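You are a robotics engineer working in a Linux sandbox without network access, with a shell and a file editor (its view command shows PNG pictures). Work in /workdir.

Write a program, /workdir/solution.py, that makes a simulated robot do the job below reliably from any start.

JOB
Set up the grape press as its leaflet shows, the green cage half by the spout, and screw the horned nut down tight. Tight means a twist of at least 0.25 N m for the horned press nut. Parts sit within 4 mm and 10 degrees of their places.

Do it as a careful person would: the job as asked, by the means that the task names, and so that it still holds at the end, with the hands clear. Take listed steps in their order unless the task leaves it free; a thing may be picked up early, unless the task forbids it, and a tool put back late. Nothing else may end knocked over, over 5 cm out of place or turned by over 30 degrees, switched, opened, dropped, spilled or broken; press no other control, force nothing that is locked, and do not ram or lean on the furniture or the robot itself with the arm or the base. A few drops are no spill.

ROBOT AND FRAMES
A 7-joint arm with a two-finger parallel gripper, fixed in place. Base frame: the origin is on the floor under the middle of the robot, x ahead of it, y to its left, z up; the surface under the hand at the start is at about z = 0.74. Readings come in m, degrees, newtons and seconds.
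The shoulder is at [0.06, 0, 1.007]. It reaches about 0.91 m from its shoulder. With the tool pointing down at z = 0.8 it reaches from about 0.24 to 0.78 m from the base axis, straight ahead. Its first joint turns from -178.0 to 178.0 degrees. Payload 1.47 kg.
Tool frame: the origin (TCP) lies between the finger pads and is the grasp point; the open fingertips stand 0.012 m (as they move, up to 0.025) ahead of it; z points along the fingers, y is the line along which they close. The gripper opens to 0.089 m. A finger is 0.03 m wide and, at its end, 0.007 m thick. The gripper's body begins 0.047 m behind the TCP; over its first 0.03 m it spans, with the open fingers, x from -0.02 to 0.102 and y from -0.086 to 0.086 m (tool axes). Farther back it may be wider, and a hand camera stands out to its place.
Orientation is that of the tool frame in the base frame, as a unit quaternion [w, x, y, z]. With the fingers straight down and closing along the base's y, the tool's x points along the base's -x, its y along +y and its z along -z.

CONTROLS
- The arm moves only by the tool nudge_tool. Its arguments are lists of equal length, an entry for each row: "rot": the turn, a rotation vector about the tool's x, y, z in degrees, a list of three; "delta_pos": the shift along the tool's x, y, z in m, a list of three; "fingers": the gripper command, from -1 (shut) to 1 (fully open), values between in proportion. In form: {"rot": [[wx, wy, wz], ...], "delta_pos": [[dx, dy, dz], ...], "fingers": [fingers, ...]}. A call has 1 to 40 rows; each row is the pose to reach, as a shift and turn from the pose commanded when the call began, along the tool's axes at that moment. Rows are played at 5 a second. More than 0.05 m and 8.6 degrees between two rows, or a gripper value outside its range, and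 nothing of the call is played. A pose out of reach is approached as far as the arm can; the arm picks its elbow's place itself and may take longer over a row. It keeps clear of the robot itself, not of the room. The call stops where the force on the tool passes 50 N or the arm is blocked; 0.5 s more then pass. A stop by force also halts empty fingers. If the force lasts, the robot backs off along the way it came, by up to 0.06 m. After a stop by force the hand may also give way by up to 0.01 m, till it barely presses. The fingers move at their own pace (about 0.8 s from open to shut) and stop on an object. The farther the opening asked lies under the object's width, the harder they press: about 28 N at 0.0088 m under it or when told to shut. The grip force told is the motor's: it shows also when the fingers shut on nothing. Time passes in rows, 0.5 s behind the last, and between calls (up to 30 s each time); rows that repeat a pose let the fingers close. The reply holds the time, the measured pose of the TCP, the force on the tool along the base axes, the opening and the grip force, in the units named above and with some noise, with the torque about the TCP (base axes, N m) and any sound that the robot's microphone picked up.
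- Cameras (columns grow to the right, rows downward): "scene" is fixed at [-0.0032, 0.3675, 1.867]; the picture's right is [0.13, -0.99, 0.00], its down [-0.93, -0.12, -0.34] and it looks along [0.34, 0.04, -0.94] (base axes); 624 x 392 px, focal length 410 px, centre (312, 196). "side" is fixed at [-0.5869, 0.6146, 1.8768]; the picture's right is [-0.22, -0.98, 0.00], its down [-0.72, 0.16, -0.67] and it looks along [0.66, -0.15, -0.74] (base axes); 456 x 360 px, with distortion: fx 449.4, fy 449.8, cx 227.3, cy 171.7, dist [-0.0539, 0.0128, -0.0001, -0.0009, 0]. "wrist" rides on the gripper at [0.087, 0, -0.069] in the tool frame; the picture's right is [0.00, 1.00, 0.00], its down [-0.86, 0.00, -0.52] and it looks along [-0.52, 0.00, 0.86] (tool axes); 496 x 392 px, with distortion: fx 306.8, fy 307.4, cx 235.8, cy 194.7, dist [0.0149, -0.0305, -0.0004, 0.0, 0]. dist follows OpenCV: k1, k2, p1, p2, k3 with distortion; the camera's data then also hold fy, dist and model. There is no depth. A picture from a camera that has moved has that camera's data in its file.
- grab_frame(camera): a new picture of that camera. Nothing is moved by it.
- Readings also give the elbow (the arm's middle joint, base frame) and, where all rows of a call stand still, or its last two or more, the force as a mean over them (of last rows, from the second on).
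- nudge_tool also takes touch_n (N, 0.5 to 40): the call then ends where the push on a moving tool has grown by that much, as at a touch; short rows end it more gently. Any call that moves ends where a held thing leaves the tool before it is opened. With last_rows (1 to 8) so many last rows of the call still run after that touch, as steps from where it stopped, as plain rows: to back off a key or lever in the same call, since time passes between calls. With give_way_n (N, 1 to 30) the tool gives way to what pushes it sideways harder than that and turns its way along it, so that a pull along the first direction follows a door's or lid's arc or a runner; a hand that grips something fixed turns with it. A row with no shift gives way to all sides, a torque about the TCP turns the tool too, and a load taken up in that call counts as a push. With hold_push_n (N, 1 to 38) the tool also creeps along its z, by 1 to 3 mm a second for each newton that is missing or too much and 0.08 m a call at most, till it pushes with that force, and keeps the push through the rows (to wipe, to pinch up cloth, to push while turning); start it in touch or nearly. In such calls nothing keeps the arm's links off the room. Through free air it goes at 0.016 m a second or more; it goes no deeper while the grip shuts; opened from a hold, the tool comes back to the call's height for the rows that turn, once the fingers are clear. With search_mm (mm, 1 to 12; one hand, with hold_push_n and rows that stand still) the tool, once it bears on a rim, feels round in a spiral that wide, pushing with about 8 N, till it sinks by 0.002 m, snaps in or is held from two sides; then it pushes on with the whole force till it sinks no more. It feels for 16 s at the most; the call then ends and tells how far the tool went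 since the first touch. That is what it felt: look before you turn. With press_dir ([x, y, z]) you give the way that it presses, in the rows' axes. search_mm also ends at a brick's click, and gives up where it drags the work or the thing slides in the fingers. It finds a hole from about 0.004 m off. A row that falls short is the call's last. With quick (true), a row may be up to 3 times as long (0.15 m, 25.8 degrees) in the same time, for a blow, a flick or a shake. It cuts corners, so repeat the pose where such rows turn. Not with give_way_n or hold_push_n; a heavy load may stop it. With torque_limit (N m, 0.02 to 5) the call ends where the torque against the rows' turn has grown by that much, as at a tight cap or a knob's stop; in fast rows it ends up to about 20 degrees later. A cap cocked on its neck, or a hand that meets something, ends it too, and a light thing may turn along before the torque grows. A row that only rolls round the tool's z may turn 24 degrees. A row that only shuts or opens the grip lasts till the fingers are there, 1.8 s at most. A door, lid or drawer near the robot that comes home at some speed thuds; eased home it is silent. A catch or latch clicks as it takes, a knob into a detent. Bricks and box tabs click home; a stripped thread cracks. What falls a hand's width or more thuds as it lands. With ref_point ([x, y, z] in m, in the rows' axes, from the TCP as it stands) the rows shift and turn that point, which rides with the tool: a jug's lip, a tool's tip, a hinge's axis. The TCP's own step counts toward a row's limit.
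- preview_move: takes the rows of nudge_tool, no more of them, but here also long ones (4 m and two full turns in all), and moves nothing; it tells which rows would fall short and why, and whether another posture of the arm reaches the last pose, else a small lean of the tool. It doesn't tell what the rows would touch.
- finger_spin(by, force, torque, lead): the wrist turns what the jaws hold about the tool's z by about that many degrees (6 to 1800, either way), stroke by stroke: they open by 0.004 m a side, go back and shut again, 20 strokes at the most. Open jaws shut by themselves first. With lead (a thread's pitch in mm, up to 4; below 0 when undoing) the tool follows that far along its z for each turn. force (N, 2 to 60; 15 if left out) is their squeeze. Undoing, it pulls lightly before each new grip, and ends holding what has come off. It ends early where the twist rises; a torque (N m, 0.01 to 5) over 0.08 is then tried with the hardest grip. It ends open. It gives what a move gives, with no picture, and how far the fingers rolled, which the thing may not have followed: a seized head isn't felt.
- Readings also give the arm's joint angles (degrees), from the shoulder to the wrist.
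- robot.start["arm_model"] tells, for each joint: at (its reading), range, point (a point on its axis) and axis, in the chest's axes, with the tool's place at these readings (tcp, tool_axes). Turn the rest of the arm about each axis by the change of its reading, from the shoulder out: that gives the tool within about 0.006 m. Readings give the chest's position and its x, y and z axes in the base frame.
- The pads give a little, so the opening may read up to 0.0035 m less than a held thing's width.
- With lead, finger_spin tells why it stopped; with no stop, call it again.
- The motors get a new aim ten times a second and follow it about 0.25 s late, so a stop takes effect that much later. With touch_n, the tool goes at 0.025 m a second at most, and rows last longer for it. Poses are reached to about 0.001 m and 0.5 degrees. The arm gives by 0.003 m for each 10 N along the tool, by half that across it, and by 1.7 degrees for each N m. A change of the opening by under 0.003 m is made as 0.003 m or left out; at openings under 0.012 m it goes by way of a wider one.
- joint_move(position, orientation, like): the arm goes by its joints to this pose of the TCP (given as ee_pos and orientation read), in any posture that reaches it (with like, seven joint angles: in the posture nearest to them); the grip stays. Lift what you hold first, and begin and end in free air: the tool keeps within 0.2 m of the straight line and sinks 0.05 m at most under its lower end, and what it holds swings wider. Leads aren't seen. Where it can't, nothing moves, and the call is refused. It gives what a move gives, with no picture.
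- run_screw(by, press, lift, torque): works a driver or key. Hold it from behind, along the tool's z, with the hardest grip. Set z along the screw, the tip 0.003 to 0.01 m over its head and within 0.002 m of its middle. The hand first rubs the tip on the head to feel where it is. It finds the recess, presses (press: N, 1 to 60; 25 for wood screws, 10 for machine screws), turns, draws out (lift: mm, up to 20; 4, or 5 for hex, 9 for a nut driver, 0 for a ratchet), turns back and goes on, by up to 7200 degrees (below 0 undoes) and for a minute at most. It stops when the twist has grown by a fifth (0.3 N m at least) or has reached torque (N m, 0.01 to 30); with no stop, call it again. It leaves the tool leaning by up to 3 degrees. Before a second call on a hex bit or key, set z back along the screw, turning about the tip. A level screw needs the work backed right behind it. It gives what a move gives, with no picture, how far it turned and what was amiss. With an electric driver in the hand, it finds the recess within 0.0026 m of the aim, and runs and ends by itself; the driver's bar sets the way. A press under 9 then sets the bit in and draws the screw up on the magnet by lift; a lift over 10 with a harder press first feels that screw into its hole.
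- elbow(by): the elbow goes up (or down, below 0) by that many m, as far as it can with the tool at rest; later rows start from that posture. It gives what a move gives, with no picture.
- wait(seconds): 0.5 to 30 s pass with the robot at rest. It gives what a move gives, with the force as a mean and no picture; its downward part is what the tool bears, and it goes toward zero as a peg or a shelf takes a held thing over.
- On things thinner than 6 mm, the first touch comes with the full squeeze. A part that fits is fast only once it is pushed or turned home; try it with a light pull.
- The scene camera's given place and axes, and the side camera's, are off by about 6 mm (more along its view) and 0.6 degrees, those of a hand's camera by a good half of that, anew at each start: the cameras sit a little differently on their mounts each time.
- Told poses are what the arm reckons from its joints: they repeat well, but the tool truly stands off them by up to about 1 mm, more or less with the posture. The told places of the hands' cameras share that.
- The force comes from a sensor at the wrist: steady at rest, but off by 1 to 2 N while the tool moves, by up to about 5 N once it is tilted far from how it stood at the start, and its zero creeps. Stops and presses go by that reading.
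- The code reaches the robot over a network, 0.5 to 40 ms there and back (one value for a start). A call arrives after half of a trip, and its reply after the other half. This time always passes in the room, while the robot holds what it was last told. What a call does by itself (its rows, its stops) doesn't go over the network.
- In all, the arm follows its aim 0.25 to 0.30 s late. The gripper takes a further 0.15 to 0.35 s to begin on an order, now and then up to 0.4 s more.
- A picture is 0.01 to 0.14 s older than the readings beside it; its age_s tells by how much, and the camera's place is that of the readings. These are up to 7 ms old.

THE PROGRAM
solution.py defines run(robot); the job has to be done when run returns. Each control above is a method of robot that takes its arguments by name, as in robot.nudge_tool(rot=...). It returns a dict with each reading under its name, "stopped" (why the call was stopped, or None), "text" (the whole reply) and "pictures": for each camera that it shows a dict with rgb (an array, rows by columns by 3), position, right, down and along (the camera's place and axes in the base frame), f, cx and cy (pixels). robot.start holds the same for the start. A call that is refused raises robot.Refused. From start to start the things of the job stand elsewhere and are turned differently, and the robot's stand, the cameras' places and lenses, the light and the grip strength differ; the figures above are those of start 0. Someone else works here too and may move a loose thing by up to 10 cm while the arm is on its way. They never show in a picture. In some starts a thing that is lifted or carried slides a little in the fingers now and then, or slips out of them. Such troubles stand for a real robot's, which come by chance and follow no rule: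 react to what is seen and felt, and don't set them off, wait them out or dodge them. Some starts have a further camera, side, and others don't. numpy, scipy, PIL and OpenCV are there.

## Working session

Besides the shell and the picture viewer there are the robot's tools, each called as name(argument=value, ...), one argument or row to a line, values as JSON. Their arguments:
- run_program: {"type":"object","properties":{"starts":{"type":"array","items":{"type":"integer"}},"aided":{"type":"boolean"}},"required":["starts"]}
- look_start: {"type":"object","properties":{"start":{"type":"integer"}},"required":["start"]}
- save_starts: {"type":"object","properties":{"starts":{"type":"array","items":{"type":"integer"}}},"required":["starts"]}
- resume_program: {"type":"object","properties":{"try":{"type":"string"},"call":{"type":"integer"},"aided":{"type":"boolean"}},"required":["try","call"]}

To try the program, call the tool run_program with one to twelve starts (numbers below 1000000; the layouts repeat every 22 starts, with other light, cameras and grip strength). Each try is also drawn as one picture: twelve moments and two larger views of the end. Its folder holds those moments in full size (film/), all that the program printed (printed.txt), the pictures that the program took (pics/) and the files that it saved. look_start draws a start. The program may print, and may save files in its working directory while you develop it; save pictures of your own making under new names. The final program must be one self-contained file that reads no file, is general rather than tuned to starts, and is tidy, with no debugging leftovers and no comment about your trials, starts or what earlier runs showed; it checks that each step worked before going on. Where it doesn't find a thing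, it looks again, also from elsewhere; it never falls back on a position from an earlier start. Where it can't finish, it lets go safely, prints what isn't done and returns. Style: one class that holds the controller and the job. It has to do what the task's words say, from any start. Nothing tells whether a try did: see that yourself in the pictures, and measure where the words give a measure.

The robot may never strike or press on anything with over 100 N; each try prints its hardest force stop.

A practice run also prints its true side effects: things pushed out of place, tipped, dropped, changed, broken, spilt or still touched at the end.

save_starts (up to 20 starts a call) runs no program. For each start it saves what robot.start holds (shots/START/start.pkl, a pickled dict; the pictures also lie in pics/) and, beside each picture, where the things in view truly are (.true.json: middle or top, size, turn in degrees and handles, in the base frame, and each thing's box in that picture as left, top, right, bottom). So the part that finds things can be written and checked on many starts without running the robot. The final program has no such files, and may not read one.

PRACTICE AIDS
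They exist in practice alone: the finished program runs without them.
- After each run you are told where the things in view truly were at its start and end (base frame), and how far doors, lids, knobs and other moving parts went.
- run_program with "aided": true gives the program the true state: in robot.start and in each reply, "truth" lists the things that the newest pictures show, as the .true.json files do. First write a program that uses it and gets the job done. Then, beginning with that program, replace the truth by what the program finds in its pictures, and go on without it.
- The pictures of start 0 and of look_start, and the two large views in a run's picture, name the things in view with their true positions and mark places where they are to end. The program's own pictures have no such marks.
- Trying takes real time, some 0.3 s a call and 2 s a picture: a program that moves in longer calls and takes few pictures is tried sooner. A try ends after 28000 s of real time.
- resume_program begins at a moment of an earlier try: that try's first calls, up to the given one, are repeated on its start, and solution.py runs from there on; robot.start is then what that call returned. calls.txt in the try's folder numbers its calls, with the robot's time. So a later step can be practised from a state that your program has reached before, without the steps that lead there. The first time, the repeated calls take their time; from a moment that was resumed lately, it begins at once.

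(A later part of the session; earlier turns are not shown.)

```bash
cd /workdir && cat src/a_geometry.py
```

```text
"""Sets up the grape press as its leaflet shows and screws the horned nut down tight.

Every part is known by a small model of its edges. The wrist camera finds the parts, and the
models are fitted to its pictures before each grasp, in the hand and after each placing.
Models are written in mm, poses are 4 x 4 matrices in m, and angles are in degrees.
"""
from collections import Counter
from functools import lru_cache
from itertools import islice, product
from types import SimpleNamespace as Bag

import cv2
import numpy as np
from numpy.linalg import inv, norm
from scipy.ndimage import maximum_filter1d
from scipy.spatial import ConvexHull
from scipy.spatial.transform import Rotation

MM = 0.001


# ---------------------------------------------------------------- poses

def frame(x=0.0, y=0.0, z=0.0, yaw=0.0, pitch=0.0, roll=0.0):
    """A pose from a place in mm and three angles."""
    pose = np.eye(4)
    pose[:3, :3] = Rotation.from_euler("ZYX", [yaw, pitch, roll], degrees=True).as_matrix()
    pose[:3, 3] = np.array([x, y, z]) * MM
    return pose


def twist(x):
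    """A pose from a shift in mm and a rotation vector."""
    pose = np.eye(4)
    pose[:3, :3] = cv2.Rodrigues(np.radians(x[3:6]))[0]
    pose[:3, 3] = np.asarray(x[:3]) * MM
    return pose


def untwist(pose):
    return np.r_[pose[:3, 3] / MM, Rotation.from_matrix(pose[:3, :3]).as_rotvec(degrees=True)]


def shifted(pose, by):
    """The pose moved along the base axes by so many mm."""
    return frame(*by) @ pose


def raised(pose, mm):
    return shifted(pose, (0, 0, mm))


def downward(x, y, z, yaw=0.0, lean=0.0):
    """A tool pose pointing down, its camera toward yaw, its wrist leaning to the camera's side."""
    return frame(x, y, z, yaw, lean, 180)


def apply(pose, points):
    return np.asarray(points) @ pose[:3, :3].T + pose[:3, 3]


def level(pose, about):
    """The pose set upright by a turn about one of its own places, which is given as a pose."""
    upright = frame(yaw=heading(pose[:, 0]))
    upright[:3, 3] = apply(pose, about[:3, 3]) - apply(upright, about[:3, 3])
    return upright


def unit(v):
    return v / (norm(v, axis=-1, keepdims=True) + 1e-12)


def between(p, q, spacing):
    return np.linspace(p, q, int(norm(q - p) / spacing) + 2)


def heading(v):
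    return np.degrees(np.arctan2(v[1], v[0]))


def tilt(pose):
    return np.degrees(np.arccos(np.clip(pose[2, 2], -1, 1)))


def wrap(angle, period=360):
    return (angle + period / 2) % period - period / 2


def polar(r, angles, z=0.0, at=(0, 0)):
    a = np.radians(np.atleast_1d(angles))
    return np.c_[at[0] + r * np.cos(a), at[1] + r * np.sin(a), np.full(len(a), z)]


# ---------------------------------------------------------------- models
# A model is a list of pieces. An "edge" piece holds samples of [point, direction, radius]; a
# radius makes the sample the outline of a round body. A "solid" piece is a convex body.

def line(p, q, r=0.0):
    p, q = np.array(p, float), np.array(q, float)
    n = max(3, round(norm(q - p) / 3))
    points = np.linspace(p, q, 2 * n + 1)[1::2]
    return [("edge", np.c_[points, np.tile(unit(q - p), (n, 1)), np.full(n, r)])]


def path(*points):
    return [piece for p, q in zip(points, points[1:]) for piece in line(p, q)]


def arc(r, z, at=(0, 0), span=(0, 360)):
    turn = span[1] - span[0]
    n = round(max(r * np.radians(turn) / 3, turn / 22))
    a = np.linspace(*span, 2 * n + 1)[1::2]
    return [("edge", np.c_[polar(r, a, z, at), polar(1, a + 90), np.zeros(n)])]


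def rod(p, q, r):
    return line(p, q, r) + line(p, q, -r)


def solid(points):
    return [("solid", np.array(points, float))]


def ball(centre, r):
    axes = polar(1, np.arange(0, 360, 30))
    body = np.r_[axes, axes[:, [0, 2, 1]], axes[:, [2, 0, 1]]] * r + centre
    return [("edge", np.c_[np.tile(centre, (12, 1)), axes, np.full(12, r)])] + solid(body)


def column(r, z0, z1, at=(0, 0), span=(0, 360)):
    a = np.linspace(*span, 25)
    return solid(np.r_[polar(r, a, z0, at), polar(r, a, z1, at)])


def drum(r, z0, z1, at=(0, 0)):
    return arc(r, z0, at) + arc(r, z1, at) + rod((*at, z0), (*at, z1), r) + column(r, z0, z1, at)


def corners(x, y, z, yaw=0.0):
    ring = [(x[0], y[0]), (x[1], y[0]), (x[1], y[1]), (x[0], y[1])]
    return apply(frame(yaw=yaw), [(*corner, height) for height in z for corner in ring])


def slab(x, y, z, yaw=0.0):
    return solid(corners(x, y, z, yaw))


def box(x, y, z, yaw=0.0):
    c = corners(x, y, z, yaw)
    posts = [piece for p, q in zip(c[:4], c[4:]) for piece in line(p, q)]
    return path(*c[:4], c[0]) + path(*c[4:], c[4]) + posts + solid(c)


def surface(body, spacing):
    """Points spread over the faces of a convex body."""
    faces = body.points[ConvexHull(body.points).simplices]
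    return np.vstack([between(a, end, spacing) for a, b, c in faces for end in between(b, c, spacing)])


def thinned(points, cell):
    return points[np.sort(np.unique(points // cell, axis=0, return_index=True)[1])]


def shape(pieces):
    """Turns pieces into edge samples, convex bodies, points all over them and points in them, in m."""
    edges = np.vstack([a for kind, a in pieces if kind == "edge"] + [np.zeros((0, 7))])
    bodies = []
    for points in (a * MM for kind, a in pieces if kind == "solid"):
        planes = np.unique(ConvexHull(points).equations.round(6), axis=0)
        middle = (points.min(0) + points.max(0)) / 2
        bodies.append(Bag(points=points, planes=planes, middle=middle,
                          radius=norm(points - middle, axis=1).max()))
    edges = edges * [MM, MM, MM, 1, 1, 1, MM]
    points = thinned(np.vstack([edges[:, :3], *(surface(body, 9 * MM) for body in bodies)]), 3 * MM)
    core = np.vstack([(body.points + body.middle) / 2 for body in bodies] + [np.zeros((0, 3))])
    return Bag(edges=edges, bodies=bodies, points=points, core=thinned(core, 3 * MM),
               middle=(points.min(0) + points.max(0)) / 2)


FLOOR, SPINDLE_TOP = 36.2, 182


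def press_model():
    """The base: the origin is on the table under the spindle, x points to the spout."""
    top = 51.3
    m = arc(106, top, span=(11.4, 348.6)) + arc(100.7, top, span=(7.7, 352.3))
    m += arc(98.8, FLOOR, span=(7.7, 352.3)) + column(105, 31.5, FLOOR)
    for a in range(18, 350, 12):
        m += slab((101, 105.7), (-11, 11), (31.5, top), a)
    for s in (1, -1):
        rim = [(104, 20.9), (140, 20.9), (140, 13.4), (120.6, 13.4), (120.6, 17.7), (115.5, 17.7),
               (115.5, 13.4), (100, 13.4)]
        m += path(*[(x, s * y, top) for x, y in rim])
        m += path((104, s * 13.4, FLOOR), (140, s * 13.4, FLOOR), (140, s * 13.4, top))
        m += path((104, s * 20.9, 32), (140, s * 20.9, 32), (140, s * 20.9, top))
        m += slab((100, 140), (s * 13.4, s * 20.9), (32, top))
    m += line((140, -13.4, FLOOR), (140, 13.4, FLOOR)) + line((140, -20.9, 32), (140, 20.9, 32))
    m += slab((100, 140), (-20.9, 20.9), (32, FLOOR))
    m += arc(5.4, SPINDLE_TOP) + rod((0, 0, FLOOR), (0, 0, SPINDLE_TOP - 3), 7.7)
    m += column(7.7, FLOOR, SPINDLE_TOP)
    for foot in polar(106, (60, 180, 300)):
        m += arc(16.8, 5, foot[:2]) + column(16.8, 0, 5, foot[:2])
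    for stud in polar(87.5, (40, 140, 220, 320)):
        m += column(3.5, FLOOR, FLOOR + 8, stud[:2])
    return m


def board_model():
    """The origin is the middle of the notch, x points to the knob."""
    m = column(68, 0, 14, span=(-89, 89))
    for z in (0, 14):
        m += arc(68, z, span=(-89, 89)) + arc(14, z, span=(-86, 86))
        m += line((1, 14, z), (1, 68, z)) + line((1, -14, z), (1, -68, z))
    m += line((1, 68, 0), (1, 68, 14)) + line((1, -68, 0), (1, -68, 14))
    return m + drum(8.8, 26, 33, (42, 0)) + arc(6.5, 14, (42, 0)) + column(6.5, 14, 26, (42, 0))


def cage_model(lug):
    """The origin is on the cage's axis, x points to the middle of the wall."""
    m = []
    for k in range(10):
        c = corners((72, 80), (-10, 10), (0, 82), (k - 4.5) * 18)
        m += path(*c[4:], c[4]) + line(c[1], c[2]) + line(c[0], c[3]) + solid(c)
        for i in {0: (0, 1), 9: (2, 3)}.get(k, ()):
            m += line(c[i], c[i + 4])
    for z in (12, 24, 60, 72):
        m += arc(82.4, z, span=(-80, 80))
    for y in (96, -96):
        m += drum(8, lug, lug + 20, (0, y)) + arc(3.7, lug + 20, (0, y))
    return m


def nut_model():
    m = drum(19, 3, 20.4) + arc(16, 23.4) + arc(8.35, 23.4) + column(16, 0, 23.4)
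    for s in (1, -1):
        m += rod((s * 19, 0, 13.4), (s * 32, 0, 13.4), 5.4) + ball((s * 47, 0, 31.5), 7.7)
        m += rod((s * 38, 0, 16), (s * 42, 0, 22), 5.4) + slab((s * 19, s * 42), (-4, 4), (9, 18))
    return m


def pin_model():
    m = arc(6.5, 77) + rod((0, 0, 66), (0, 0, 75), 8) + column(8, 66, 76)
    m += arc(6.5, 46.6) + rod((0, 0, 46.6), (0, 0, 62), 6.5) + column(6.5, 46.6, 66)
    return m + rod((0, 0, 3), (0, 0, 46.6), 3) + column(3, 0, 46.6)


def glint_model():
    """A lying pin: its flanks mirror the table, and only a bright stripe shows."""
    m = []
    for r, z0, z1 in ((2.2, 2, 24), (2.2, 24, 46.6), (4.2, 46.6, 64), (4.8, 67, 77)):
        m += rod((0, 0, z0), (0, 0, z1), r) + column(r, z0, z1)
    return m + arc(2.2, 2) + arc(4.2, 46.6) + arc(4.8, 77)


SHAPES = {name: shape(model) for name, model in dict(
    press=press_model(),
    rack=box((-67, 67), (-24, 24), (0, 30)),
    strainer=box((-2.9, 2.9), (-16.2, 16.2), (28, 39)) + box((-1.55, 1.55), (-17, 17), (0, 28)),
    sleeve=drum(12, 0, 60) + arc(8.5, 60),
    board=board_model(),
    block=box((-49.85, 49.85), (-11.85, 11.85), (0, 24)),
    black=cage_model(23),
    green=cage_model(45),
    pin=pin_model(),
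    glint=glint_model(),
    plate=(box((-42, 42), (-24, 24), (0, 9)) + arc(21, 9) + arc(18, 20) + arc(8.9, 20)
           + column(18, 9, 20)),
    ring=drum(17.7, 0, 9) + arc(8.6, 9),
    nut=nut_model(),
).items()}


# ---------------------------------------------------------------- the hand

CAMERA = frame(86.6, 0, -69.8, pitch=-31.17) @ frame(yaw=90)
OPEN = 88.9
OPEN_FINGERS = shape([piece for s in (1, -1) for piece in (
    line((-14.2, s * 44.45, 7), (-14.2, s * 44.45, -17))
    + line((-10, s * 44.45, 10.2), (11, s * 44.45, 10.2))
    + path(*[(14, s * y, 11.6) for y in (47, 48, 49, 50)])
    + line((16, s * 51.5, 7), (16, s * 51.5, -5)))])


def fingertip(opening):
    """How far the fingertips stand ahead of the TCP at this opening, in mm."""
    return np.sqrt(55 ** 2 - (opening / 2 - 9) ** 2) - 29.9


@lru_cache(maxsize=None)
def hand_shape(opening):
    """The gripper and its camera in the tool frame, with points spread over their faces."""
    h, t = opening / 2, fingertip(opening)
    elbow = (52 + 0.76 * h, -37 - 0.7 * h)
    m = []
    for s in (1, -1):
        for half, section in (
                (15.7, [(h, t), (h + 7, t), (h + 7, t - 42), (h, t - 42)]),
                (8.5, [(h + 7, t - 9), (h + 13, t - 9), (h + 13, t - 42), (h + 7, t - 42)]),
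                (14.5, [(h, t - 42), (h + 14, t - 40), elbow, (45, -90), (12, -75)])):
            m += solid([(x, s * y, z) for x in (-half, half) for y, z in section])
    fingers = shape(m)
    m += solid(np.r_[corners((-22, 31), (-51, 51), [-44]), corners((-39, 39), (-47, 47), [-150])])
    m += slab((-59, -30), (-19, 19), (-119, -78)) + slab((70, 108), (-23, 23), (-99, -63))
    m += slab((30, 80), (-12, 12), (-125, -77)) + slab((-45, 45), (-45, 45), (-230, -150))
    tips = [body.points for body in fingers.bodies] + [surface(body, 4 * MM) for body in fingers.bodies]
    points = np.vstack([*tips, shape(m).points])
    return Bag(fingers=fingers, points=thinned(points, np.where(points[:, 2:] > -20 * MM, 2.5, 7) * MM))


def gap(points, things, limit=30.0, overhangs=False):
    """How near the points come to the things, in mm (below 0 inside, at most limit).

    The room under a thing counts as taken, as it is for what comes from above, unless
    overhangs is set.
    """
    for thing in things:
        normals_of = thing.pose[:3, :3].T
        for body in thing.shape.bodies:
            middle = apply(thing.pose, body.middle)
            near = points[norm(points[:, :2] - middle[:2], axis=1) < body.radius + max(limit, 0) * MM]
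            if len(near):
                normals = body.planes[:, :3] @ normals_of
                distance = (near - thing.pose[:3, 3]) @ normals.T + body.planes[:, 3]
                sides = overhangs | (normals[:, 2] > -0.7)
                limit = min(limit, distance[:, sides].max(1).min() / MM)
    return limit


def highest_first(things):
    return sorted(things, key=lambda thing: -apply(thing.pose, thing.shape.middle)[2])


def rests_on(thing, others):
    points = apply(thing.pose, thing.shape.points)
    under = points[points[:, 2] < apply(thing.pose, thing.shape.middle)[2]] - (0, 0, 3 * MM)
    return gap(under, others, 0, overhangs=True) < -1


def relief(things, middle, margin, cell=3 * MM, size=440):
    """Gives a function that tells the height of what stands under points, or margin cells from them."""
    low = middle[:2] - cell * size / 2
    heights = np.full((size, size), middle[2], np.float32)
    for thing, body in ((thing, body) for thing in things for body in thing.shape.bodies):
        points, mask = apply(thing.pose, body.points), np.zeros((size, size), np.uint8)
        rim = ((points[:, :2] - low) / cell)[:, ::-1].round().astype(np.int32)
        i, j = np.nonzero(cv2.fillConvexPoly(mask, cv2.convexHull(rim), 1))
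        normals = body.planes[:, :3] @ thing.pose[:3, :3].T
        up = normals[:, 2] > 0.2
        under = np.c_[np.c_[i, j] * cell + low, np.zeros(len(i))] - thing.pose[:3, 3]
        tops = -(under @ normals[up].T + body.planes[up, 3]) / normals[up, 2]
        heights[i, j] = np.maximum(heights[i, j], tops.min(1, initial=points[:, 2].max()))
    heights = cv2.dilate(heights, cv2.getStructuringElement(cv2.MORPH_ELLIPSE, (2 * margin + 1,) * 2))

    def height(points):
        cells = np.clip(((points[..., :2] - low) / cell).round().astype(int), 0, size - 1)
        return heights[cells[..., 0], cells[..., 1]]

    return height


# ---------------------------------------------------------------- the arm

def arm_from(start):
    model, chest = start["arm_model"], np.array(start["chest position"])
    tool = np.eye(4)
    tool[:3, :3] = Rotation.from_matrix(np.transpose(model["tool_axes"])).as_matrix()
    tool[:3, 3] = chest + model["tcp"]
    limits = np.array(model["range"])
    limits[3], limits[5, 0] = (25, 168), 7    # the elbow stays bent, the hand clear of the arm
    return Bag(at=np.array(model["at"]), limits=limits, tool=tool,
               points=chest + model["point"], axes=unit(np.array(model["axis"])), known={})


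def bearing(arm, place):
    return heading(place - arm.points[0])


def posture(arm, pose, reserve=5):
    """The joint angles, with the elbow up, that reach the pose with so many degrees to spare;
    else None."""
    key = (pose.round(4) + 0.0).tobytes()
    if key not in arm.known:
        arm.known[key] = solve_posture(arm, pose)
    angles = arm.known[key]
    inside = (angles > arm.limits[:, 0] + reserve) & (angles < arm.limits[:, 1] - reserve)
    return angles if inside.all() else None


def forward(arm, angles):
    """The tool's pose at these joint angles, and a point and the axis of each joint."""
    chain, joints = np.eye(4), []
    for point, axis, turn in zip(arm.points, arm.axes, angles - arm.at):
        joints.append((apply(chain, point), chain[:3, :3] @ axis))
        joint = twist(np.r_[0, 0, 0, axis * turn])
        joint[:3, 3] = point - joint[:3, :3] @ point
        chain = chain @ joint
    return chain @ arm.tool, np.array(joints)


def solve_posture(arm, pose):
    facing = bearing(arm, pose[:3, 3])
    angles = np.array([facing, 10, 0, 80, 0, 90, wrap(facing - heading(pose[:3, 0]))])
    free = [0, 1, 3, 4, 5, 6]
    for _ in range(15):
        now, joints = forward(arm, angles)
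        error = np.r_[pose[:3, 3] - now[:3, 3],
                      Rotation.from_matrix(pose[:3, :3] @ now[:3, :3].T).as_rotvec()]
        if norm(error) < 1e-4:
            angles[6] = wrap(angles[6])
            return angles
        points, axes = joints[free].transpose(1, 0, 2)
        slopes = np.c_[np.cross(axes, now[:3, 3] - points), axes].T
        step = np.degrees(np.linalg.solve(slopes.T @ slopes + 1e-6 * np.eye(6), slopes.T @ error))
        angles[free] += step * min(1, 25 / abs(step).max())
    return angles * np.nan
```

```bash
cd /workdir && cat src/b_vision.py src/c_find.py
```

```text
# ---------------------------------------------------------------- pictures

def make_view(picture, tcp=None, opening=None):
    """Prepares a picture; for the wrist camera, the TCP's place and the opening come with it."""
    rgb = cv2.GaussianBlur(picture["rgb"].astype(np.float32), (0, 0), 0.7)
    mix = np.array([[0.3, 0.5, 0.2], [0.8, -0.8, 0], [0.35, 0.35, -0.7]], np.float32)
    pose, tool = np.eye(4), None
    axes = np.c_[picture["right"], picture["down"], picture["along"]]
    pose[:3, :3] = Rotation.from_matrix(axes).as_matrix()
    pose[:3, 3] = picture["position"]
    if tcp is not None:
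        tool = pose @ inv(CAMERA)
        tool[:3, 3] = tcp
    return Bag(rgb=rgb, tone=rgb @ mix.T, pose=pose, tool=tool, opening=opening,
               focal=np.array([picture["f"], picture.get("fy", picture["f"])]),
               centre=np.array([picture["cx"], picture["cy"]]),
               dist=picture.get("dist", np.zeros(5)))


def project(view, points):
    """Pixels of points that are given in the camera's frame."""
    x, y = np.clip(points[:, :2] / np.maximum(points[:, 2:], 0.01), -3, 3).T
    k1, k2, p1, p2, k3 = view.dist
    s = np.minimum(x * x + y * y, 1.5)
    gain = 1 + s * (k1 + s * (k2 + s * k3))
    return np.c_[x * gain + 2 * p1 * x * y + p2 * (s + 2 * x * x),
                 y * gain + 2 * p2 * x * y + p1 * (s + 2 * y * y)] * view.focal + view.centre


def sample(image, pixels):
    pixels = pixels.astype(np.float32)
    return cv2.remap(image, pixels[..., 0], pixels[..., 1], cv2.INTER_LINEAR,
                     borderMode=cv2.BORDER_REPLICATE)


def outline(edges, pose):
    """Points and directions of a model's edges as a camera sees them; pose is in its frame."""
    points, along = apply(pose, edges[:, :3]), edges[:, 3:6] @ pose[:3, :3].T
    return points + edges[:, 6:] * unit(np.cross(along, points)), along


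def hidden(points, model, pose, skin=0.4 * MM):
    """Which points lie behind the model; points and pose are in the camera's frame."""
    back = inv(pose)
    eye, points = back[:3, 3], apply(back, points)
    rays, out = unit(points - eye), np.zeros(len(points), bool)
    for body in model.bodies:
        to_body = body.middle - eye
        i = np.flatnonzero(~out & (to_body @ to_body - (rays @ to_body) ** 2 < body.radius ** 2))
        if len(i):
            near = points[i] @ body.planes[:, :3].T + body.planes[:, 3] + skin
            far = body.planes[:, :3] @ eye + body.planes[:, 3] + skin
            t = near / (near - far + 1e-12)
            enter = np.where(near > 0, np.where(far > 0, 2.0, t), 0.0).max(1)
            leave = np.where((near <= 0) & (far > 0), t, 1.0).min(1)
            out[i] = enter < leave
    return out


def in_sight(view, points, covers=()):
    """Which points (camera frame) show in the picture, past the fingers and (model, pose) covers."""
    pixels, size = project(view, points), np.array(view.rgb.shape[1::-1])
    ok = (points[:, 2] > 0.03) & (pixels > 4).all(1) & (pixels < size - 5).all(1)
    if view.tool is not None:
        fingers = hand_shape(round(view.opening)).fingers
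        ok[ok] = ~hidden(points[ok], fingers, inv(view.pose) @ view.tool, -1.2 * MM)
    for model, pose in covers:
        ok[ok] = ~hidden(points[ok], model, pose)
    return ok


def visible_edges(view, model, pose, covers):
    points, along = outline(model.edges, pose)
    broadside = norm(np.cross(along, unit(points)), axis=1) > 0.15
    return model.edges[broadside & in_sight(view, points, [(model, pose), *covers])]


def search_edges(view, edges, pose, reach):
    """Looks across each model edge, up to reach pixels, for the nearest clear edge of the picture."""
    points, along = outline(edges, pose)
    pixels = project(view, points)
    along = unit(project(view, points + along * 1e-4) - pixels)
    normal = along[:, ::-1] * [1, -1]
    steps = np.arange(-reach - 1.0, reach + 1.1, 0.5)
    across = pixels[:, None] + steps[None, :, None] * normal[:, None]
    tone = sum(sample(view.tone, across + k * along[:, None]) for k in (-1.2, 0, 1.2)) / 3
    slope = norm(tone[:, 2:] - tone[:, :-2], axis=2)
    left, mid, right, steps = slope[:, :-2], slope[:, 1:-1], slope[:, 2:], steps[2:-2]
    clarity = np.where((mid >= left) & (mid > right), mid ** 2 / (mid ** 2 + 25), 0)
    best = (clarity * mid ** 0.25 * np.exp(-1.5 * (steps / reach) ** 2)).argmax(1)
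    pick = np.arange(len(pixels)), best
    peak = np.clip((right - left)[pick] / ((2 * mid - left - right)[pick] + 1e-6), -1, 1)
    return pixels, normal, steps[best] + 0.25 * peak, clarity[pick]


def fit_edges(sights, poses, spread, reaches=(6, 4, 3, 2, 2)):
    """Finds the parameters x for which the models' edges lie on the edges of the pictures.

    sights lists (view, model, covers), poses(x) gives each model's pose in its camera, and
    spread tells how far from zero each parameter is expected. The result holds x and, for each
    sight, the number of edge samples in view and the share of them that the picture supports.
    """
    spread = np.maximum(np.asarray(spread, float), 1e-6)
    x = np.zeros(len(spread))
    support = np.zeros(len(sights))
    for reach in reaches:
        now = poses(x)
        edges = [visible_edges(view, model, pose, covers)
                 for (view, model, covers), pose in zip(sights, now)]
        count = np.array([len(e) for e in edges])
        used = np.flatnonzero(count)
        if count.sum() < 8:
            return Bag(x=x, count=count, support=support * 0, mean=0.0)
        found = [search_edges(sights[i][0], edges[i], now[i], reach) for i in used]
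        pixels, normal, offset, clarity = (np.concatenate(a) for a in zip(*found))

        def across(moved):
            parts = [project(sights[i][0], outline(edges[i], moved[i])[0]) for i in used]
            return ((np.vstack(parts) - pixels) * normal).sum(1)

        slopes = np.array([across(poses(x + d / 100)) * 100 if d.max() > 1e-5 else offset * 0
                           for d in np.diag(spread)]).T
        step = np.zeros(len(x))
        for scale in reach * np.array([1.0, 0.5, 0.3, 0.2, 0.2]):
            weight = clarity / (1 + ((offset - slopes @ step) / scale) ** 2) ** 2
            step = np.linalg.solve((slopes.T * weight) @ slopes + np.eye(len(x)),
                                   slopes.T @ (weight * offset) - x / spread)
        x = x + step * spread
    agree = clarity * (abs(offset - slopes @ step) < 0.9)
    support[used] = [a.mean() for a in np.split(agree, np.cumsum(count[used])[:-1])]
    return Bag(x=x, count=count, support=support, mean=float(agree.mean()))


# ---------------------------------------------------------------- finding parts

def kind(count, colour, face, period, proof, foot=0):
    """count: how many there are; face: the height of the face that shows from above;
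    period: the turn after which it looks the same (0 if round); proof: the least sum of
    likeness and edge support that counts as found; foot: its height over the table."""
    return Bag(count=count, colour=colour, face=face, period=period, proof=proof, foot=foot)


KINDS = dict(press=kind(1, "red", 46, 360, 1.9), green=kind(1, "wood", 82, 360, 1.3),
             black=kind(1, "wood", 82, 360, 1.3), board=kind(2, "wood", 14, 360, 1.75),
             block=kind(6, "wood", 24, 180, 2.05), rack=kind(1, "wood", 30, 180, 2.0),
             plate=kind(1, "red", 13, 180, 1.7), nut=kind(1, "dark", 22, 180, 1.5),
             strainer=kind(1, "shiny", 39, 180, 1.8, foot=16), pin=kind(2, "shiny", 77, 0, 1.8),
             ring=kind(1, "shiny", 9, 0, 1.9), sleeve=kind(1, "hollow", 60, 0, 1.7))
RACKED = ("pin", "strainer")
CELL = 2 * MM


def colour_map(view, name):
    """How well each pixel has the named colour (0 to 1), judged against the table's own."""
    r, g, b = np.log(view.rgb + 8).transpose(2, 0, 1)
    layers = np.array([r - b, r - 2 * g + b, (r + g + b) / 3])
    upper = layers[:, :len(r) * 5 // 8].reshape(3, -1)
    table = np.median(upper[:, upper[0] <= np.percentile(upper[0], 35)], axis=1)
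    warm, red, light = layers - table[:, None, None]

    def ramp(values, low, high):
        return np.clip((values - low) / (high - low), 0, 1)

    return dict(red=lambda: ramp(red, 0.2, 0.35),
                wood=lambda: ramp(warm, 0.3, 0.5) * ramp(red, 0.42, 0.27),
                green=lambda: ramp(red, -0.15, -0.3) * ramp(light, 0.2, 0),
                shiny=lambda: np.maximum(ramp(red, -0.2, -0.33), ramp(light, 0.25, 0.42)),
                glint=lambda: ramp(cv2.morphologyEx(light, cv2.MORPH_TOPHAT, np.ones((13, 13))), 0.1, 0.3)
                * ramp(warm, 0.6, 0.45),
                dark=lambda: ramp(light, -0.15, -0.4) * ramp(warm, 0.6, 0.4),
                white=lambda: ramp(light, 0.1, 0.25) * ramp(abs(warm - 0.34), 0.16, 0.1),
                hollow=lambda: ramp(light, -0.5, -1.0))[name]().astype(np.float32)


def mosaic(views, colour, height):
    """Lays the views flat on a level plane. The layers are the colour and the edges' direction."""
    feet = [view.pose[:3, 3] + view.pose[:3, 2] * (height - view.pose[2, 3]) / view.pose[2, 2]
            for view in views]
    extent = [min(0.9, 0.85 * norm(foot - view.pose[:3, 3])) for foot, view in zip(feet, views)]
    low = np.min([foot[:2] - e for foot, e in zip(feet, extent)], axis=0)
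    high = np.max([foot[:2] + e for foot, e in zip(feet, extent)], axis=0)
    total = np.zeros((*((high - low) / CELL + 2).astype(int), 4), np.float32)
    for view, foot, e in zip(views, feet, extent):
        (i, j), n = ((foot[:2] - e - low) / CELL).astype(int), int(2 * e / CELL)
        grid = np.stack(np.mgrid[i:i + n, j:j + n], axis=2).reshape(-1, 2) * CELL + low
        points = apply(inv(view.pose), np.c_[grid, np.full(len(grid), height)])
        pixels = project(view, points).reshape(n, n, 2)
        steepness = (view.pose[2, 3] - height) / norm(points, axis=1)
        weight = (in_sight(view, points) * steepness ** 6).reshape(n, n, 1)
        dx, dy = np.gradient(sample(view.tone, pixels), axis=(0, 1))
        energy = (dx * dx + dy * dy).sum(2) + 30
        layers = [sample(colour_map(view, colour), pixels), (dx * dx - dy * dy).sum(2) / energy,
                  2 * (dx * dy).sum(2) / energy, np.ones((n, n))]
        total[i:i + n, j:j + n] += np.dstack(layers) * weight
    return total[..., :3] / (total[..., 3:] + 0.002), low


@lru_cache(maxsize=None)
def template(name, yaw):
    """What the mosaic looks like round a part that stands at this yaw."""
    model, face, turn = SHAPES[name], KINDS[name].face * MM, frame(yaw=yaw)
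    half = int(norm(model.points[:, :2], axis=1).max() / CELL) + 6
    inside = np.zeros((2 * half + 1, 2 * half + 1), np.uint8)
    for body in model.bodies:
        if -0.012 < body.points[:, 2].max() - face < 0.018:
            rim = apply(turn, body.points)[:, 1::-1] / CELL + half
            cv2.fillConvexPoly(inside, cv2.convexHull((rim * 16).astype(np.int32)), 1, shift=4)
    core = cv2.erode(inside, np.ones((2, 2) if name == "nut" else (3, 3), np.uint8))
    around = cv2.dilate(inside, np.ones((9, 9), np.uint8)) - cv2.dilate(inside, np.ones((3, 3), np.uint8))
    layers = np.zeros((*inside.shape, 3), np.float32)
    layers[..., 0] = core / core.sum() - 0.7 * around / around.sum()
    above = frame(z=-5000) @ turn
    points, along = outline(model.edges, above)
    keep = (abs(points[:, 2] + 5 - face) < 0.0095) & (abs(along[:, 2]) < 0.5)
    keep[keep] = ~hidden(points[keep], model, above)
    angle = 2 * np.arctan2(along[keep, 1], along[keep, 0])
    i, j = (points[keep, :2] / CELL + half).round().astype(int).T
    np.add.at(layers[..., 1:], (i, j), -np.c_[np.cos(angle), np.sin(angle)] / keep.sum())
    return layers


def candidates(name, views, table, most):
    """The places where the views look most like this part, as (score, pose), the best first."""
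    part = KINDS[name]
    layers, low = mosaic(views, part.colour, table + (part.foot + part.face) * MM)
    yaws = np.arange(0, part.period, 5) if part.period else [0]
    half = len(template(name, 0)) // 2
    layers = np.pad(layers, ((half, half), (half, half), (0, 0)))
    best, turned = -np.inf, 0
    for yaw in yaws:
        score = cv2.matchTemplate(layers, template(name, yaw), cv2.TM_CCORR)
        best, turned = np.maximum(best, score), np.where(score > best, yaw, turned)
    found = []
    for _ in range(most):
        i, j = np.unravel_index(best.argmax(), best.shape)
        x, y = (low + np.array([i, j]) * CELL) / MM
        found.append((float(best[i, j]), frame(x, y, table / MM + part.foot, turned[i, j])))
        best[max(0, i - 8):i + 9, max(0, j - 8):j + 9] = -1
    return found


def looks(name, pose, distance=0.3):
    """The name of the model that a part, turned like this, looks like from this distance."""
    return "glint" if name == "pin" and abs(pose[2, 2]) < 0.65 and distance > 0.18 else name


def fit_part(name, pose, views, others, spread, reaches=(5, 4, 3, 2, 2)):
    """Refines a part's pose in the views; others are the things that may hide it. The spread
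    is that of the shifts and turns along the base axes."""
    backs, origin = [inv(view.pose) for view in views], frame(*pose[:3, 3] / MM)
    turned = inv(origin) @ pose
    model = SHAPES[looks(name, pose, norm((views[0].pose - pose)[:3, 3]))]
    sights = [(view, model, [(o.shape, back @ o.pose) for o in others]) for view, back in zip(views, backs)]
    fit = fit_edges(sights, lambda x: np.array(backs) @ (origin @ twist(x) @ turned), spread, reaches)
    fit.pose = origin @ twist(fit.x) @ turned
    return fit


def fit_held(name, pose, view, others, fit):
    """A better fit than the one given, if that is poor and the part has turned in the fingers."""
    if fit.mean > 0.3:
        return fit
    wide = fit_part(name, pose, [view], others, [3] * 6, (20, 14, 10, 6, 4, 3, 2))
    return wide if wide.mean > fit.mean + 0.15 else fit


def greenness(pose, views):
    """How green the places are where the green cage half has its lugs."""
    lugs = np.vstack([polar(6, range(0, 360, 45), 65, (0, y)) for y in (96, -96)]) * MM
    values = [[0.0]]
    for view in views:
        points = apply(inv(view.pose) @ pose, lugs)
        colours = sample(colour_map(view, "green"), project(view, points)[None])[0]
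        values.append(colours[in_sight(view, points)])
    return np.concatenate(values).mean()


def leaflet_shape(views, press):
    """A body round the white sheet that leans away behind the press, in the press's frame."""
    layers, low = mosaic(views, "white", press[2, 3])
    white = cv2.morphologyEx((layers[..., 0] > 0.6).astype(np.uint8), cv2.MORPH_OPEN, np.ones((3, 3)))
    cells = np.argwhere(white) * CELL + low
    foot = apply(inv(press), np.c_[cells, np.full(len(cells), press[2, 3])]) / MM
    foot = foot[foot[:, 0] < -125]
    if len(foot) < 200:
        return None
    foot = foot[ConvexHull(foot[:, :2]).vertices]
    return shape(solid(np.r_[foot, foot + (-120, 0, 270)]))


# ---------------------------------------------------------------- finding parts that have fallen

RESTS = dict(strainer=(85,), sleeve=(0, 90), board=(0, 150), block=(0, 90), black=(0, 90, -90),
             green=(0, 90, -90), pin=(86, 180), plate=(0, 180), ring=(0, 90), nut=(0, 180))
TIPS = [np.eye(4)] + [twist(np.r_[0, 0, 0, axis]) for angle in (10, 20, 32, 45, 60)
                      for axis in polar(angle, range(0, 360, 30))]


def traces(name, view, things, blur):
    """What the picture shows that no known thing explains: in two layers the direction of edges,
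    as a doubled angle, and in a third the colour of the part that is sought."""
    dy, dx = np.gradient(view.tone, axis=(0, 1))
    energy = (dx * dx + dy * dy).sum(2) + 12
    colour = colour_map(view, "glint" if name == "pin" else KINDS[name].colour)
    if name == "sleeve":    # it takes on the colours round it
        colour[:] = 0.6
    field = np.dstack([(dx * dx - dy * dy).sum(2) / energy, 2 * (dx * dy).sum(2) / energy, colour])
    covers = [(thing.shape, inv(view.pose) @ thing.pose) for thing in things]
    for model, pose in covers:
        for pixel in project(view, outline(visible_edges(view, model, pose, covers), pose)[0]):
            cv2.circle(field, pixel.round().astype(int).tolist(), 2, (0, 0, 0.3), -1)
    white = cv2.dilate((colour_map(view, "white") > 0.3).astype(np.uint8), np.ones((5, 5)))
    for patch in cv2.findContours(white, cv2.RETR_EXTERNAL, cv2.CHAIN_APPROX_SIMPLE)[0]:
        if cv2.contourArea(patch) > 2500:    # the leaflet, whose drawings could mislead
            cv2.fillConvexPoly(field, cv2.convexHull(patch), (0, 0, 0))
    return cv2.GaussianBlur(np.pad(field[1:-1, 1:-1], ((1, 1), (1, 1), (0, 0))), (0, 0), blur)


@lru_cache(maxsize=None)
def aspect(name, eye):
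    """Points and directions of the edges that show from this side of a part."""
    model = SHAPES[name]
    pose = frame(*-(model.middle + 0.33 * unit(np.array(eye))) / MM)
    points, along = outline(model.edges, pose)
    keep = np.flatnonzero(~hidden(points, model, pose) & (norm(np.cross(along, unit(points)), axis=1) > 0.3))
    keep = keep[::len(keep) // 70 + 1]
    return points[keep] - pose[:3, 3], along[keep]


def agreement(name, turn, middles, views, fields):
    """For each view, how well the traces match a part with this orientation and its middle at
    these places."""
    scores, centre, middle = [], middles.mean(0), SHAPES[name].middle
    core = SHAPES[looks(name, turn)].core
    core = core[::len(core) // 20 + 1]
    for view, field in zip(views, fields):
        back = inv(view.pose)
        eye = (unit((view.pose[:3, 3] - centre) @ turn) * 5).round()
        points, along = aspect(looks(name, turn), tuple(eye))
        points, along, inner = (a @ (back[:3, :3] @ turn).T for a in (points - middle, along, core - middle))
        near, n = points + apply(back, centre), len(points)
        angle = 2 * np.arctan2(*(project(view, near + along * MM) - project(view, near)).T[::-1])
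        pixels = project(view, (apply(back, middles)[:, None] + np.r_[points, inner]).reshape(-1, 3))
        found = sample(field, pixels.reshape(len(middles), -1, 2))
        edges = -(found[:, :n, 0] @ np.cos(angle) + found[:, :n, 1] @ np.sin(angle)) / (n + 15)
        scores.append(edges + 0.5 * np.minimum(found[:, n:, 2].mean(1), 0.7) - 0.3)
    return np.array(scores)


def resting_poses(name, views, things, centre, reach=25):
    """Lets the part come to rest in many ways on the table and the things round the centre, and
    gives the poses that match the pictures best."""
    model, cell = SHAPES[name], 3 * MM
    rim = int(norm(model.points - model.middle, axis=1).max() / cell) + 2
    span = np.arange(-2 * reach - rim, 2 * reach + rim + 1) * cell
    grid = np.stack(np.meshgrid(span, span, indexing="ij"), axis=2) + centre[:2]
    ground = relief(things, centre, 0)(grid)
    windows = np.lib.stride_tricks.sliding_window_view(ground, (4 * reach + 1,) * 2)[..., ::2, ::2]
    places, floor = grid[rim:-rim:2, rim:-rim:2].reshape(-1, 2), windows[rim - 1:rim + 2, rim - 1:rim + 2]
    floors = (np.full(len(places), centre[2]), floor.min((0, 1)).ravel())
    fields = [traces(name, view, things, 2.5) for view in views]
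    body, found = thinned(model.points, max(5, rim / 3) * MM) - model.middle, []
    for pitch in RESTS[name]:
        for yaw in range(0, 360 if pitch else KINDS[name].period or 1, 12):
            turns_by = [(tip @ frame(yaw=yaw, pitch=pitch))[:3, :3] for tip in TIPS]
            heights = []
            for turn in turns_by:
                points = body @ turn.T
                i, j = (points[:, :2] / cell).round().astype(int).T + rim
                heights.append((windows[i, j] - points[:, 2, None, None].astype(np.float32)).max(0).ravel())
            tips, depth = np.argmin(heights, 0), -(body @ turns_by[0][2]).min()
            trials = [(turns_by[k], np.c_[places, heights[k]][(tips == k) | (k == 0)]) for k in range(len(TIPS))]
            trials += [(turns_by[0], np.c_[places, z + depth][heights[0] > z + depth + 4 * MM]) for z in floors]
            for turn, middles in (trial for trial in trials if len(trial[1])):
                scores = agreement(name, turn, middles, views, fields).mean(0)
                found += [(scores[k], turn, middles[k]) for k in np.argsort(-scores)[:4]]
    poses = []
    for score, turn, middle in sorted(found, key=lambda item: -item[0])[:400]:
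        pose = np.eye(4)
        pose[:3, :3], pose[:3, 3] = turn, middle - turn @ model.middle
        if all(abs(apply(pose, body[::7]) - apply(other, body[::7])).max() > 12 * MM for other in poses):
            poses.append(pose)
    return poses[:20]


def standard(name, pose):
    """Of the poses in which a part looks the same, the one most upright; if it is round and
    does not stand, with its y level."""
    middle = frame(*SHAPES[name].middle / MM)
    rolls = dict(block=(0, 90, 180, 270), ring=(0, 180), sleeve=(0, 180)).get(name, (0,))
    pose = min((pose @ middle @ frame(roll=roll) @ inv(middle) for roll in rolls), key=tilt)
    if name == "strainer" and pose[2, 0] > 0:
        return pose @ frame(yaw=180)
    return pose if KINDS[name].period else pose @ frame(yaw=heading(-pose[2]))


def lookalikes(name, pose):
    """Poses close by, or turned over, that could be taken for this one."""
    over = frame(z=2 * dict(board=7, plate=4.5).get(name, SHAPES[name].middle[2] / MM), roll=180)
    aside = [shifted(pose, by) for by in polar(4, range(0, 360, 60))]
    return [pose @ over, pose @ frame(yaw=18), pose @ frame(yaw=-18), *aside]


def hunt(name, views, things, centre, seats, guesses=()):
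    """Fits of a part that may be at one of the seats or lie anyhow near the centre, which is on
    the table. Their proof tells how sure they are, and the best comes first."""
    views = [view for view in views if in_sight(view, apply(inv(view.pose), [centre]))[0]]
    views = sorted(views, key=lambda view: -unit(centre - view.pose[:3, 3]) @ view.pose[:3, 2])[:5]
    if len(views) < 2:
        return []
    model, fields = SHAPES[name], [traces(name, view, things, 0.8) for view in views]

    def weigh(pose, stages):
        for spread, reaches in stages:
            fit = fit_part(name, pose, views, things, spread, reaches)
            pose = fit.pose = standard(name, fit.pose)
        in_view = min(1, fit.count.sum() / (0.45 * len(model.edges) * len(views)))
        core = apply(pose, model.core[::len(model.core) // 20 + 1])
        buried = np.mean([gap(point[None], things, 0, overhangs=True) < -1 for point in core])
        buried *= not any(sits(name, pose, seat, 1.3) for seat in seats)    # the models have no bores
        sunk = (centre[2] - apply(pose, model.points)[:, 2].min()) / MM
        match = agreement(name, pose[:3, :3], apply(pose, [model.middle]), views, fields)[:, 0]
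        spared = dict(board=0.15, plate=0.35).get(name, 0) * (pose[2, 2] < -0.3)    # its faintest edges
        fit.proof = (np.average(match, weights=fit.count + 0.1 * len(model.edges))
                     + (fit.mean - 0.25) * in_view ** 0.5 - spared
                     - max(0, buried - 0.2) - max(0, sunk - 3) / 10)
        return fit

    coarse, fine = ([5, 5, 3, 5, 5, 8], (7, 5, 3)), ([2, 2, 2, 4, 4, 4], (3, 2, 2))
    fits = [weigh(pose, [fine]) for pose in seats]
    fits += [weigh(pose, [coarse, fine]) for pose in [*guesses, *resting_poses(name, views, things, centre)]]
    best = -np.inf
    while (fits := sorted(fits, key=lambda fit: -fit.proof))[0].proof > best + 0.02:
        best = fits[0].proof
        fits += [weigh(pose, [fine, fine]) for pose in lookalikes(name, fits[0].pose)]
    return fits
```

```bash
cd /workdir && ls runs | tail -12; cat sm.py; cat t4.py; grep -n "step\b.*after call" runs/049_start79/log.txt | tail -30
```

```text
047_start70
047_start71
047_start72
048_start62
049_start73
049_start74
049_start75
049_start76
049_start77
049_start78
049_start79
049_start80
"""sm.py RUNNUMBER: compact summary"""
import sys,glob,re
for d in sorted(glob.glob(f'/workdir/runs/{sys.argv[1]}_start*'),key=lambda d:int(d.split('start')[-1])):
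    L=open(d+'/log.txt').read().split('\n'); step='-'; out=[]; last=0; err=''; pic=0; at=0; shown=None; catch=0
    def put(s):
        global shown
        if shown!=step: out.append(f'\n  s{step}'); shown=step
        out.append(s)
    for l in L:
        if l.startswith('=== step') and l.split()[2] not in('r','end'): step=l.split()[2]; last=0; at=l.split()[-1]
        if l.startswith('> grasp'): last=0; catch=0
        if l.startswith('  pic'): pic=l.split()[1]
        if re.search('touch_n=[568] STOP',l):
            catch+=1
            if catch in(1,4,10): put(f'catch{catch}')
        m=re.search(r'inhand \[(.*?)\]',l)
        if m:
            v=[float(x) for x in m.group(1).split()]
            n=sum(x*x for x in v[:3])**.5
            if abs(n-last)>3.5 or max(map(abs,v[3:]))>5 and not last: put(f'slide{n:.0f}/{max(map(abs,v[3:])):.0f}')
            last=n
        if l.startswith('! ') and l.split(': ',1)[1]!=err:
            err=l.split(': ',1)[1]
            if 'dropped' not in err: put(f'@{at} p{pic} '+l[2:80].replace('the ',''))
        if l.startswith('> fit_in'): err=''
        if l.startswith('# '): put(f'@{at} '*('DROP' in l)+re.sub(r'(\d)\.\d\b',r'\1',l[2:150]).replace('-0 ','0 ').replace(' 0 0]',']').replace(' 0 -0]',']')+';')
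        if l.startswith('  missing') and '[]' not in l: put(l.strip())
        if l.startswith('  plan') and 'cost -1' in l: put('staged:'+l.split()[1])
    print(d.split('/')[-1],'last step',step,*out)
import pickle,sys,os,time
os.chdir('/tmp')
src=''.join(open(f'/workdir/src/{n}.py').read() for n in ('a_geometry','b_vision','c_find','d_plan','e_job','z_dev'))
exec(src); LAST=99
def log(*a): print(*a)
class R: pass
def job(run,k):
    global JOB
    r=R(); r.start=pickle.load(open(f'/workdir/shots/{int(run.split("start")[1])%22}/start.pkl','rb'))
    JOB=j=Dev(r); restore(j,open(f'/workdir/runs/{run}/state{k}.pk','rb').read())
    return j
def pics(run,a,b):
    V=[]
    for k in range(a,b+1):
        d=pickle.load(open(f'/workdir/runs/{run}/p{k:03d}.pkl','rb')); v=make_view(d,d['tcp'],d['width']/MM); v.pose=v.tool@d['mount']; V.append(v)
    return V
40:=== step 0 after call 42
58:=== step r after call 56
76:=== step 0 after call 85
98:=== step 0 after call 114
119:=== step 0 after call 146
140:=== step 1 after call 179
159:=== step r after call 194
178:=== step 1 after call 223
201:=== step r after call 251
220:=== step 1 after call 279
245:=== step r after call 310
269:=== step 1 after call 357
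291:=== step 2 after call 391
309:=== step r after call 406
327:=== step 2 after call 435
350:=== step 3 after call 467
355:=== step r after call 467
368:=== step 3 after call 482
374:=== step r after call 482
387:=== step 10 after call 497
408:=== step 11 after call 526
426:=== step r after call 541
503:=== step 11 after call 631
526:=== step r after call 661
549:=== step 11 after call 689
571:=== step 11 after call 718
594:=== step r after call 747
615:=== step 11 after call 775
638:=== step r after call 803
659:=== step 11 after call 831
```

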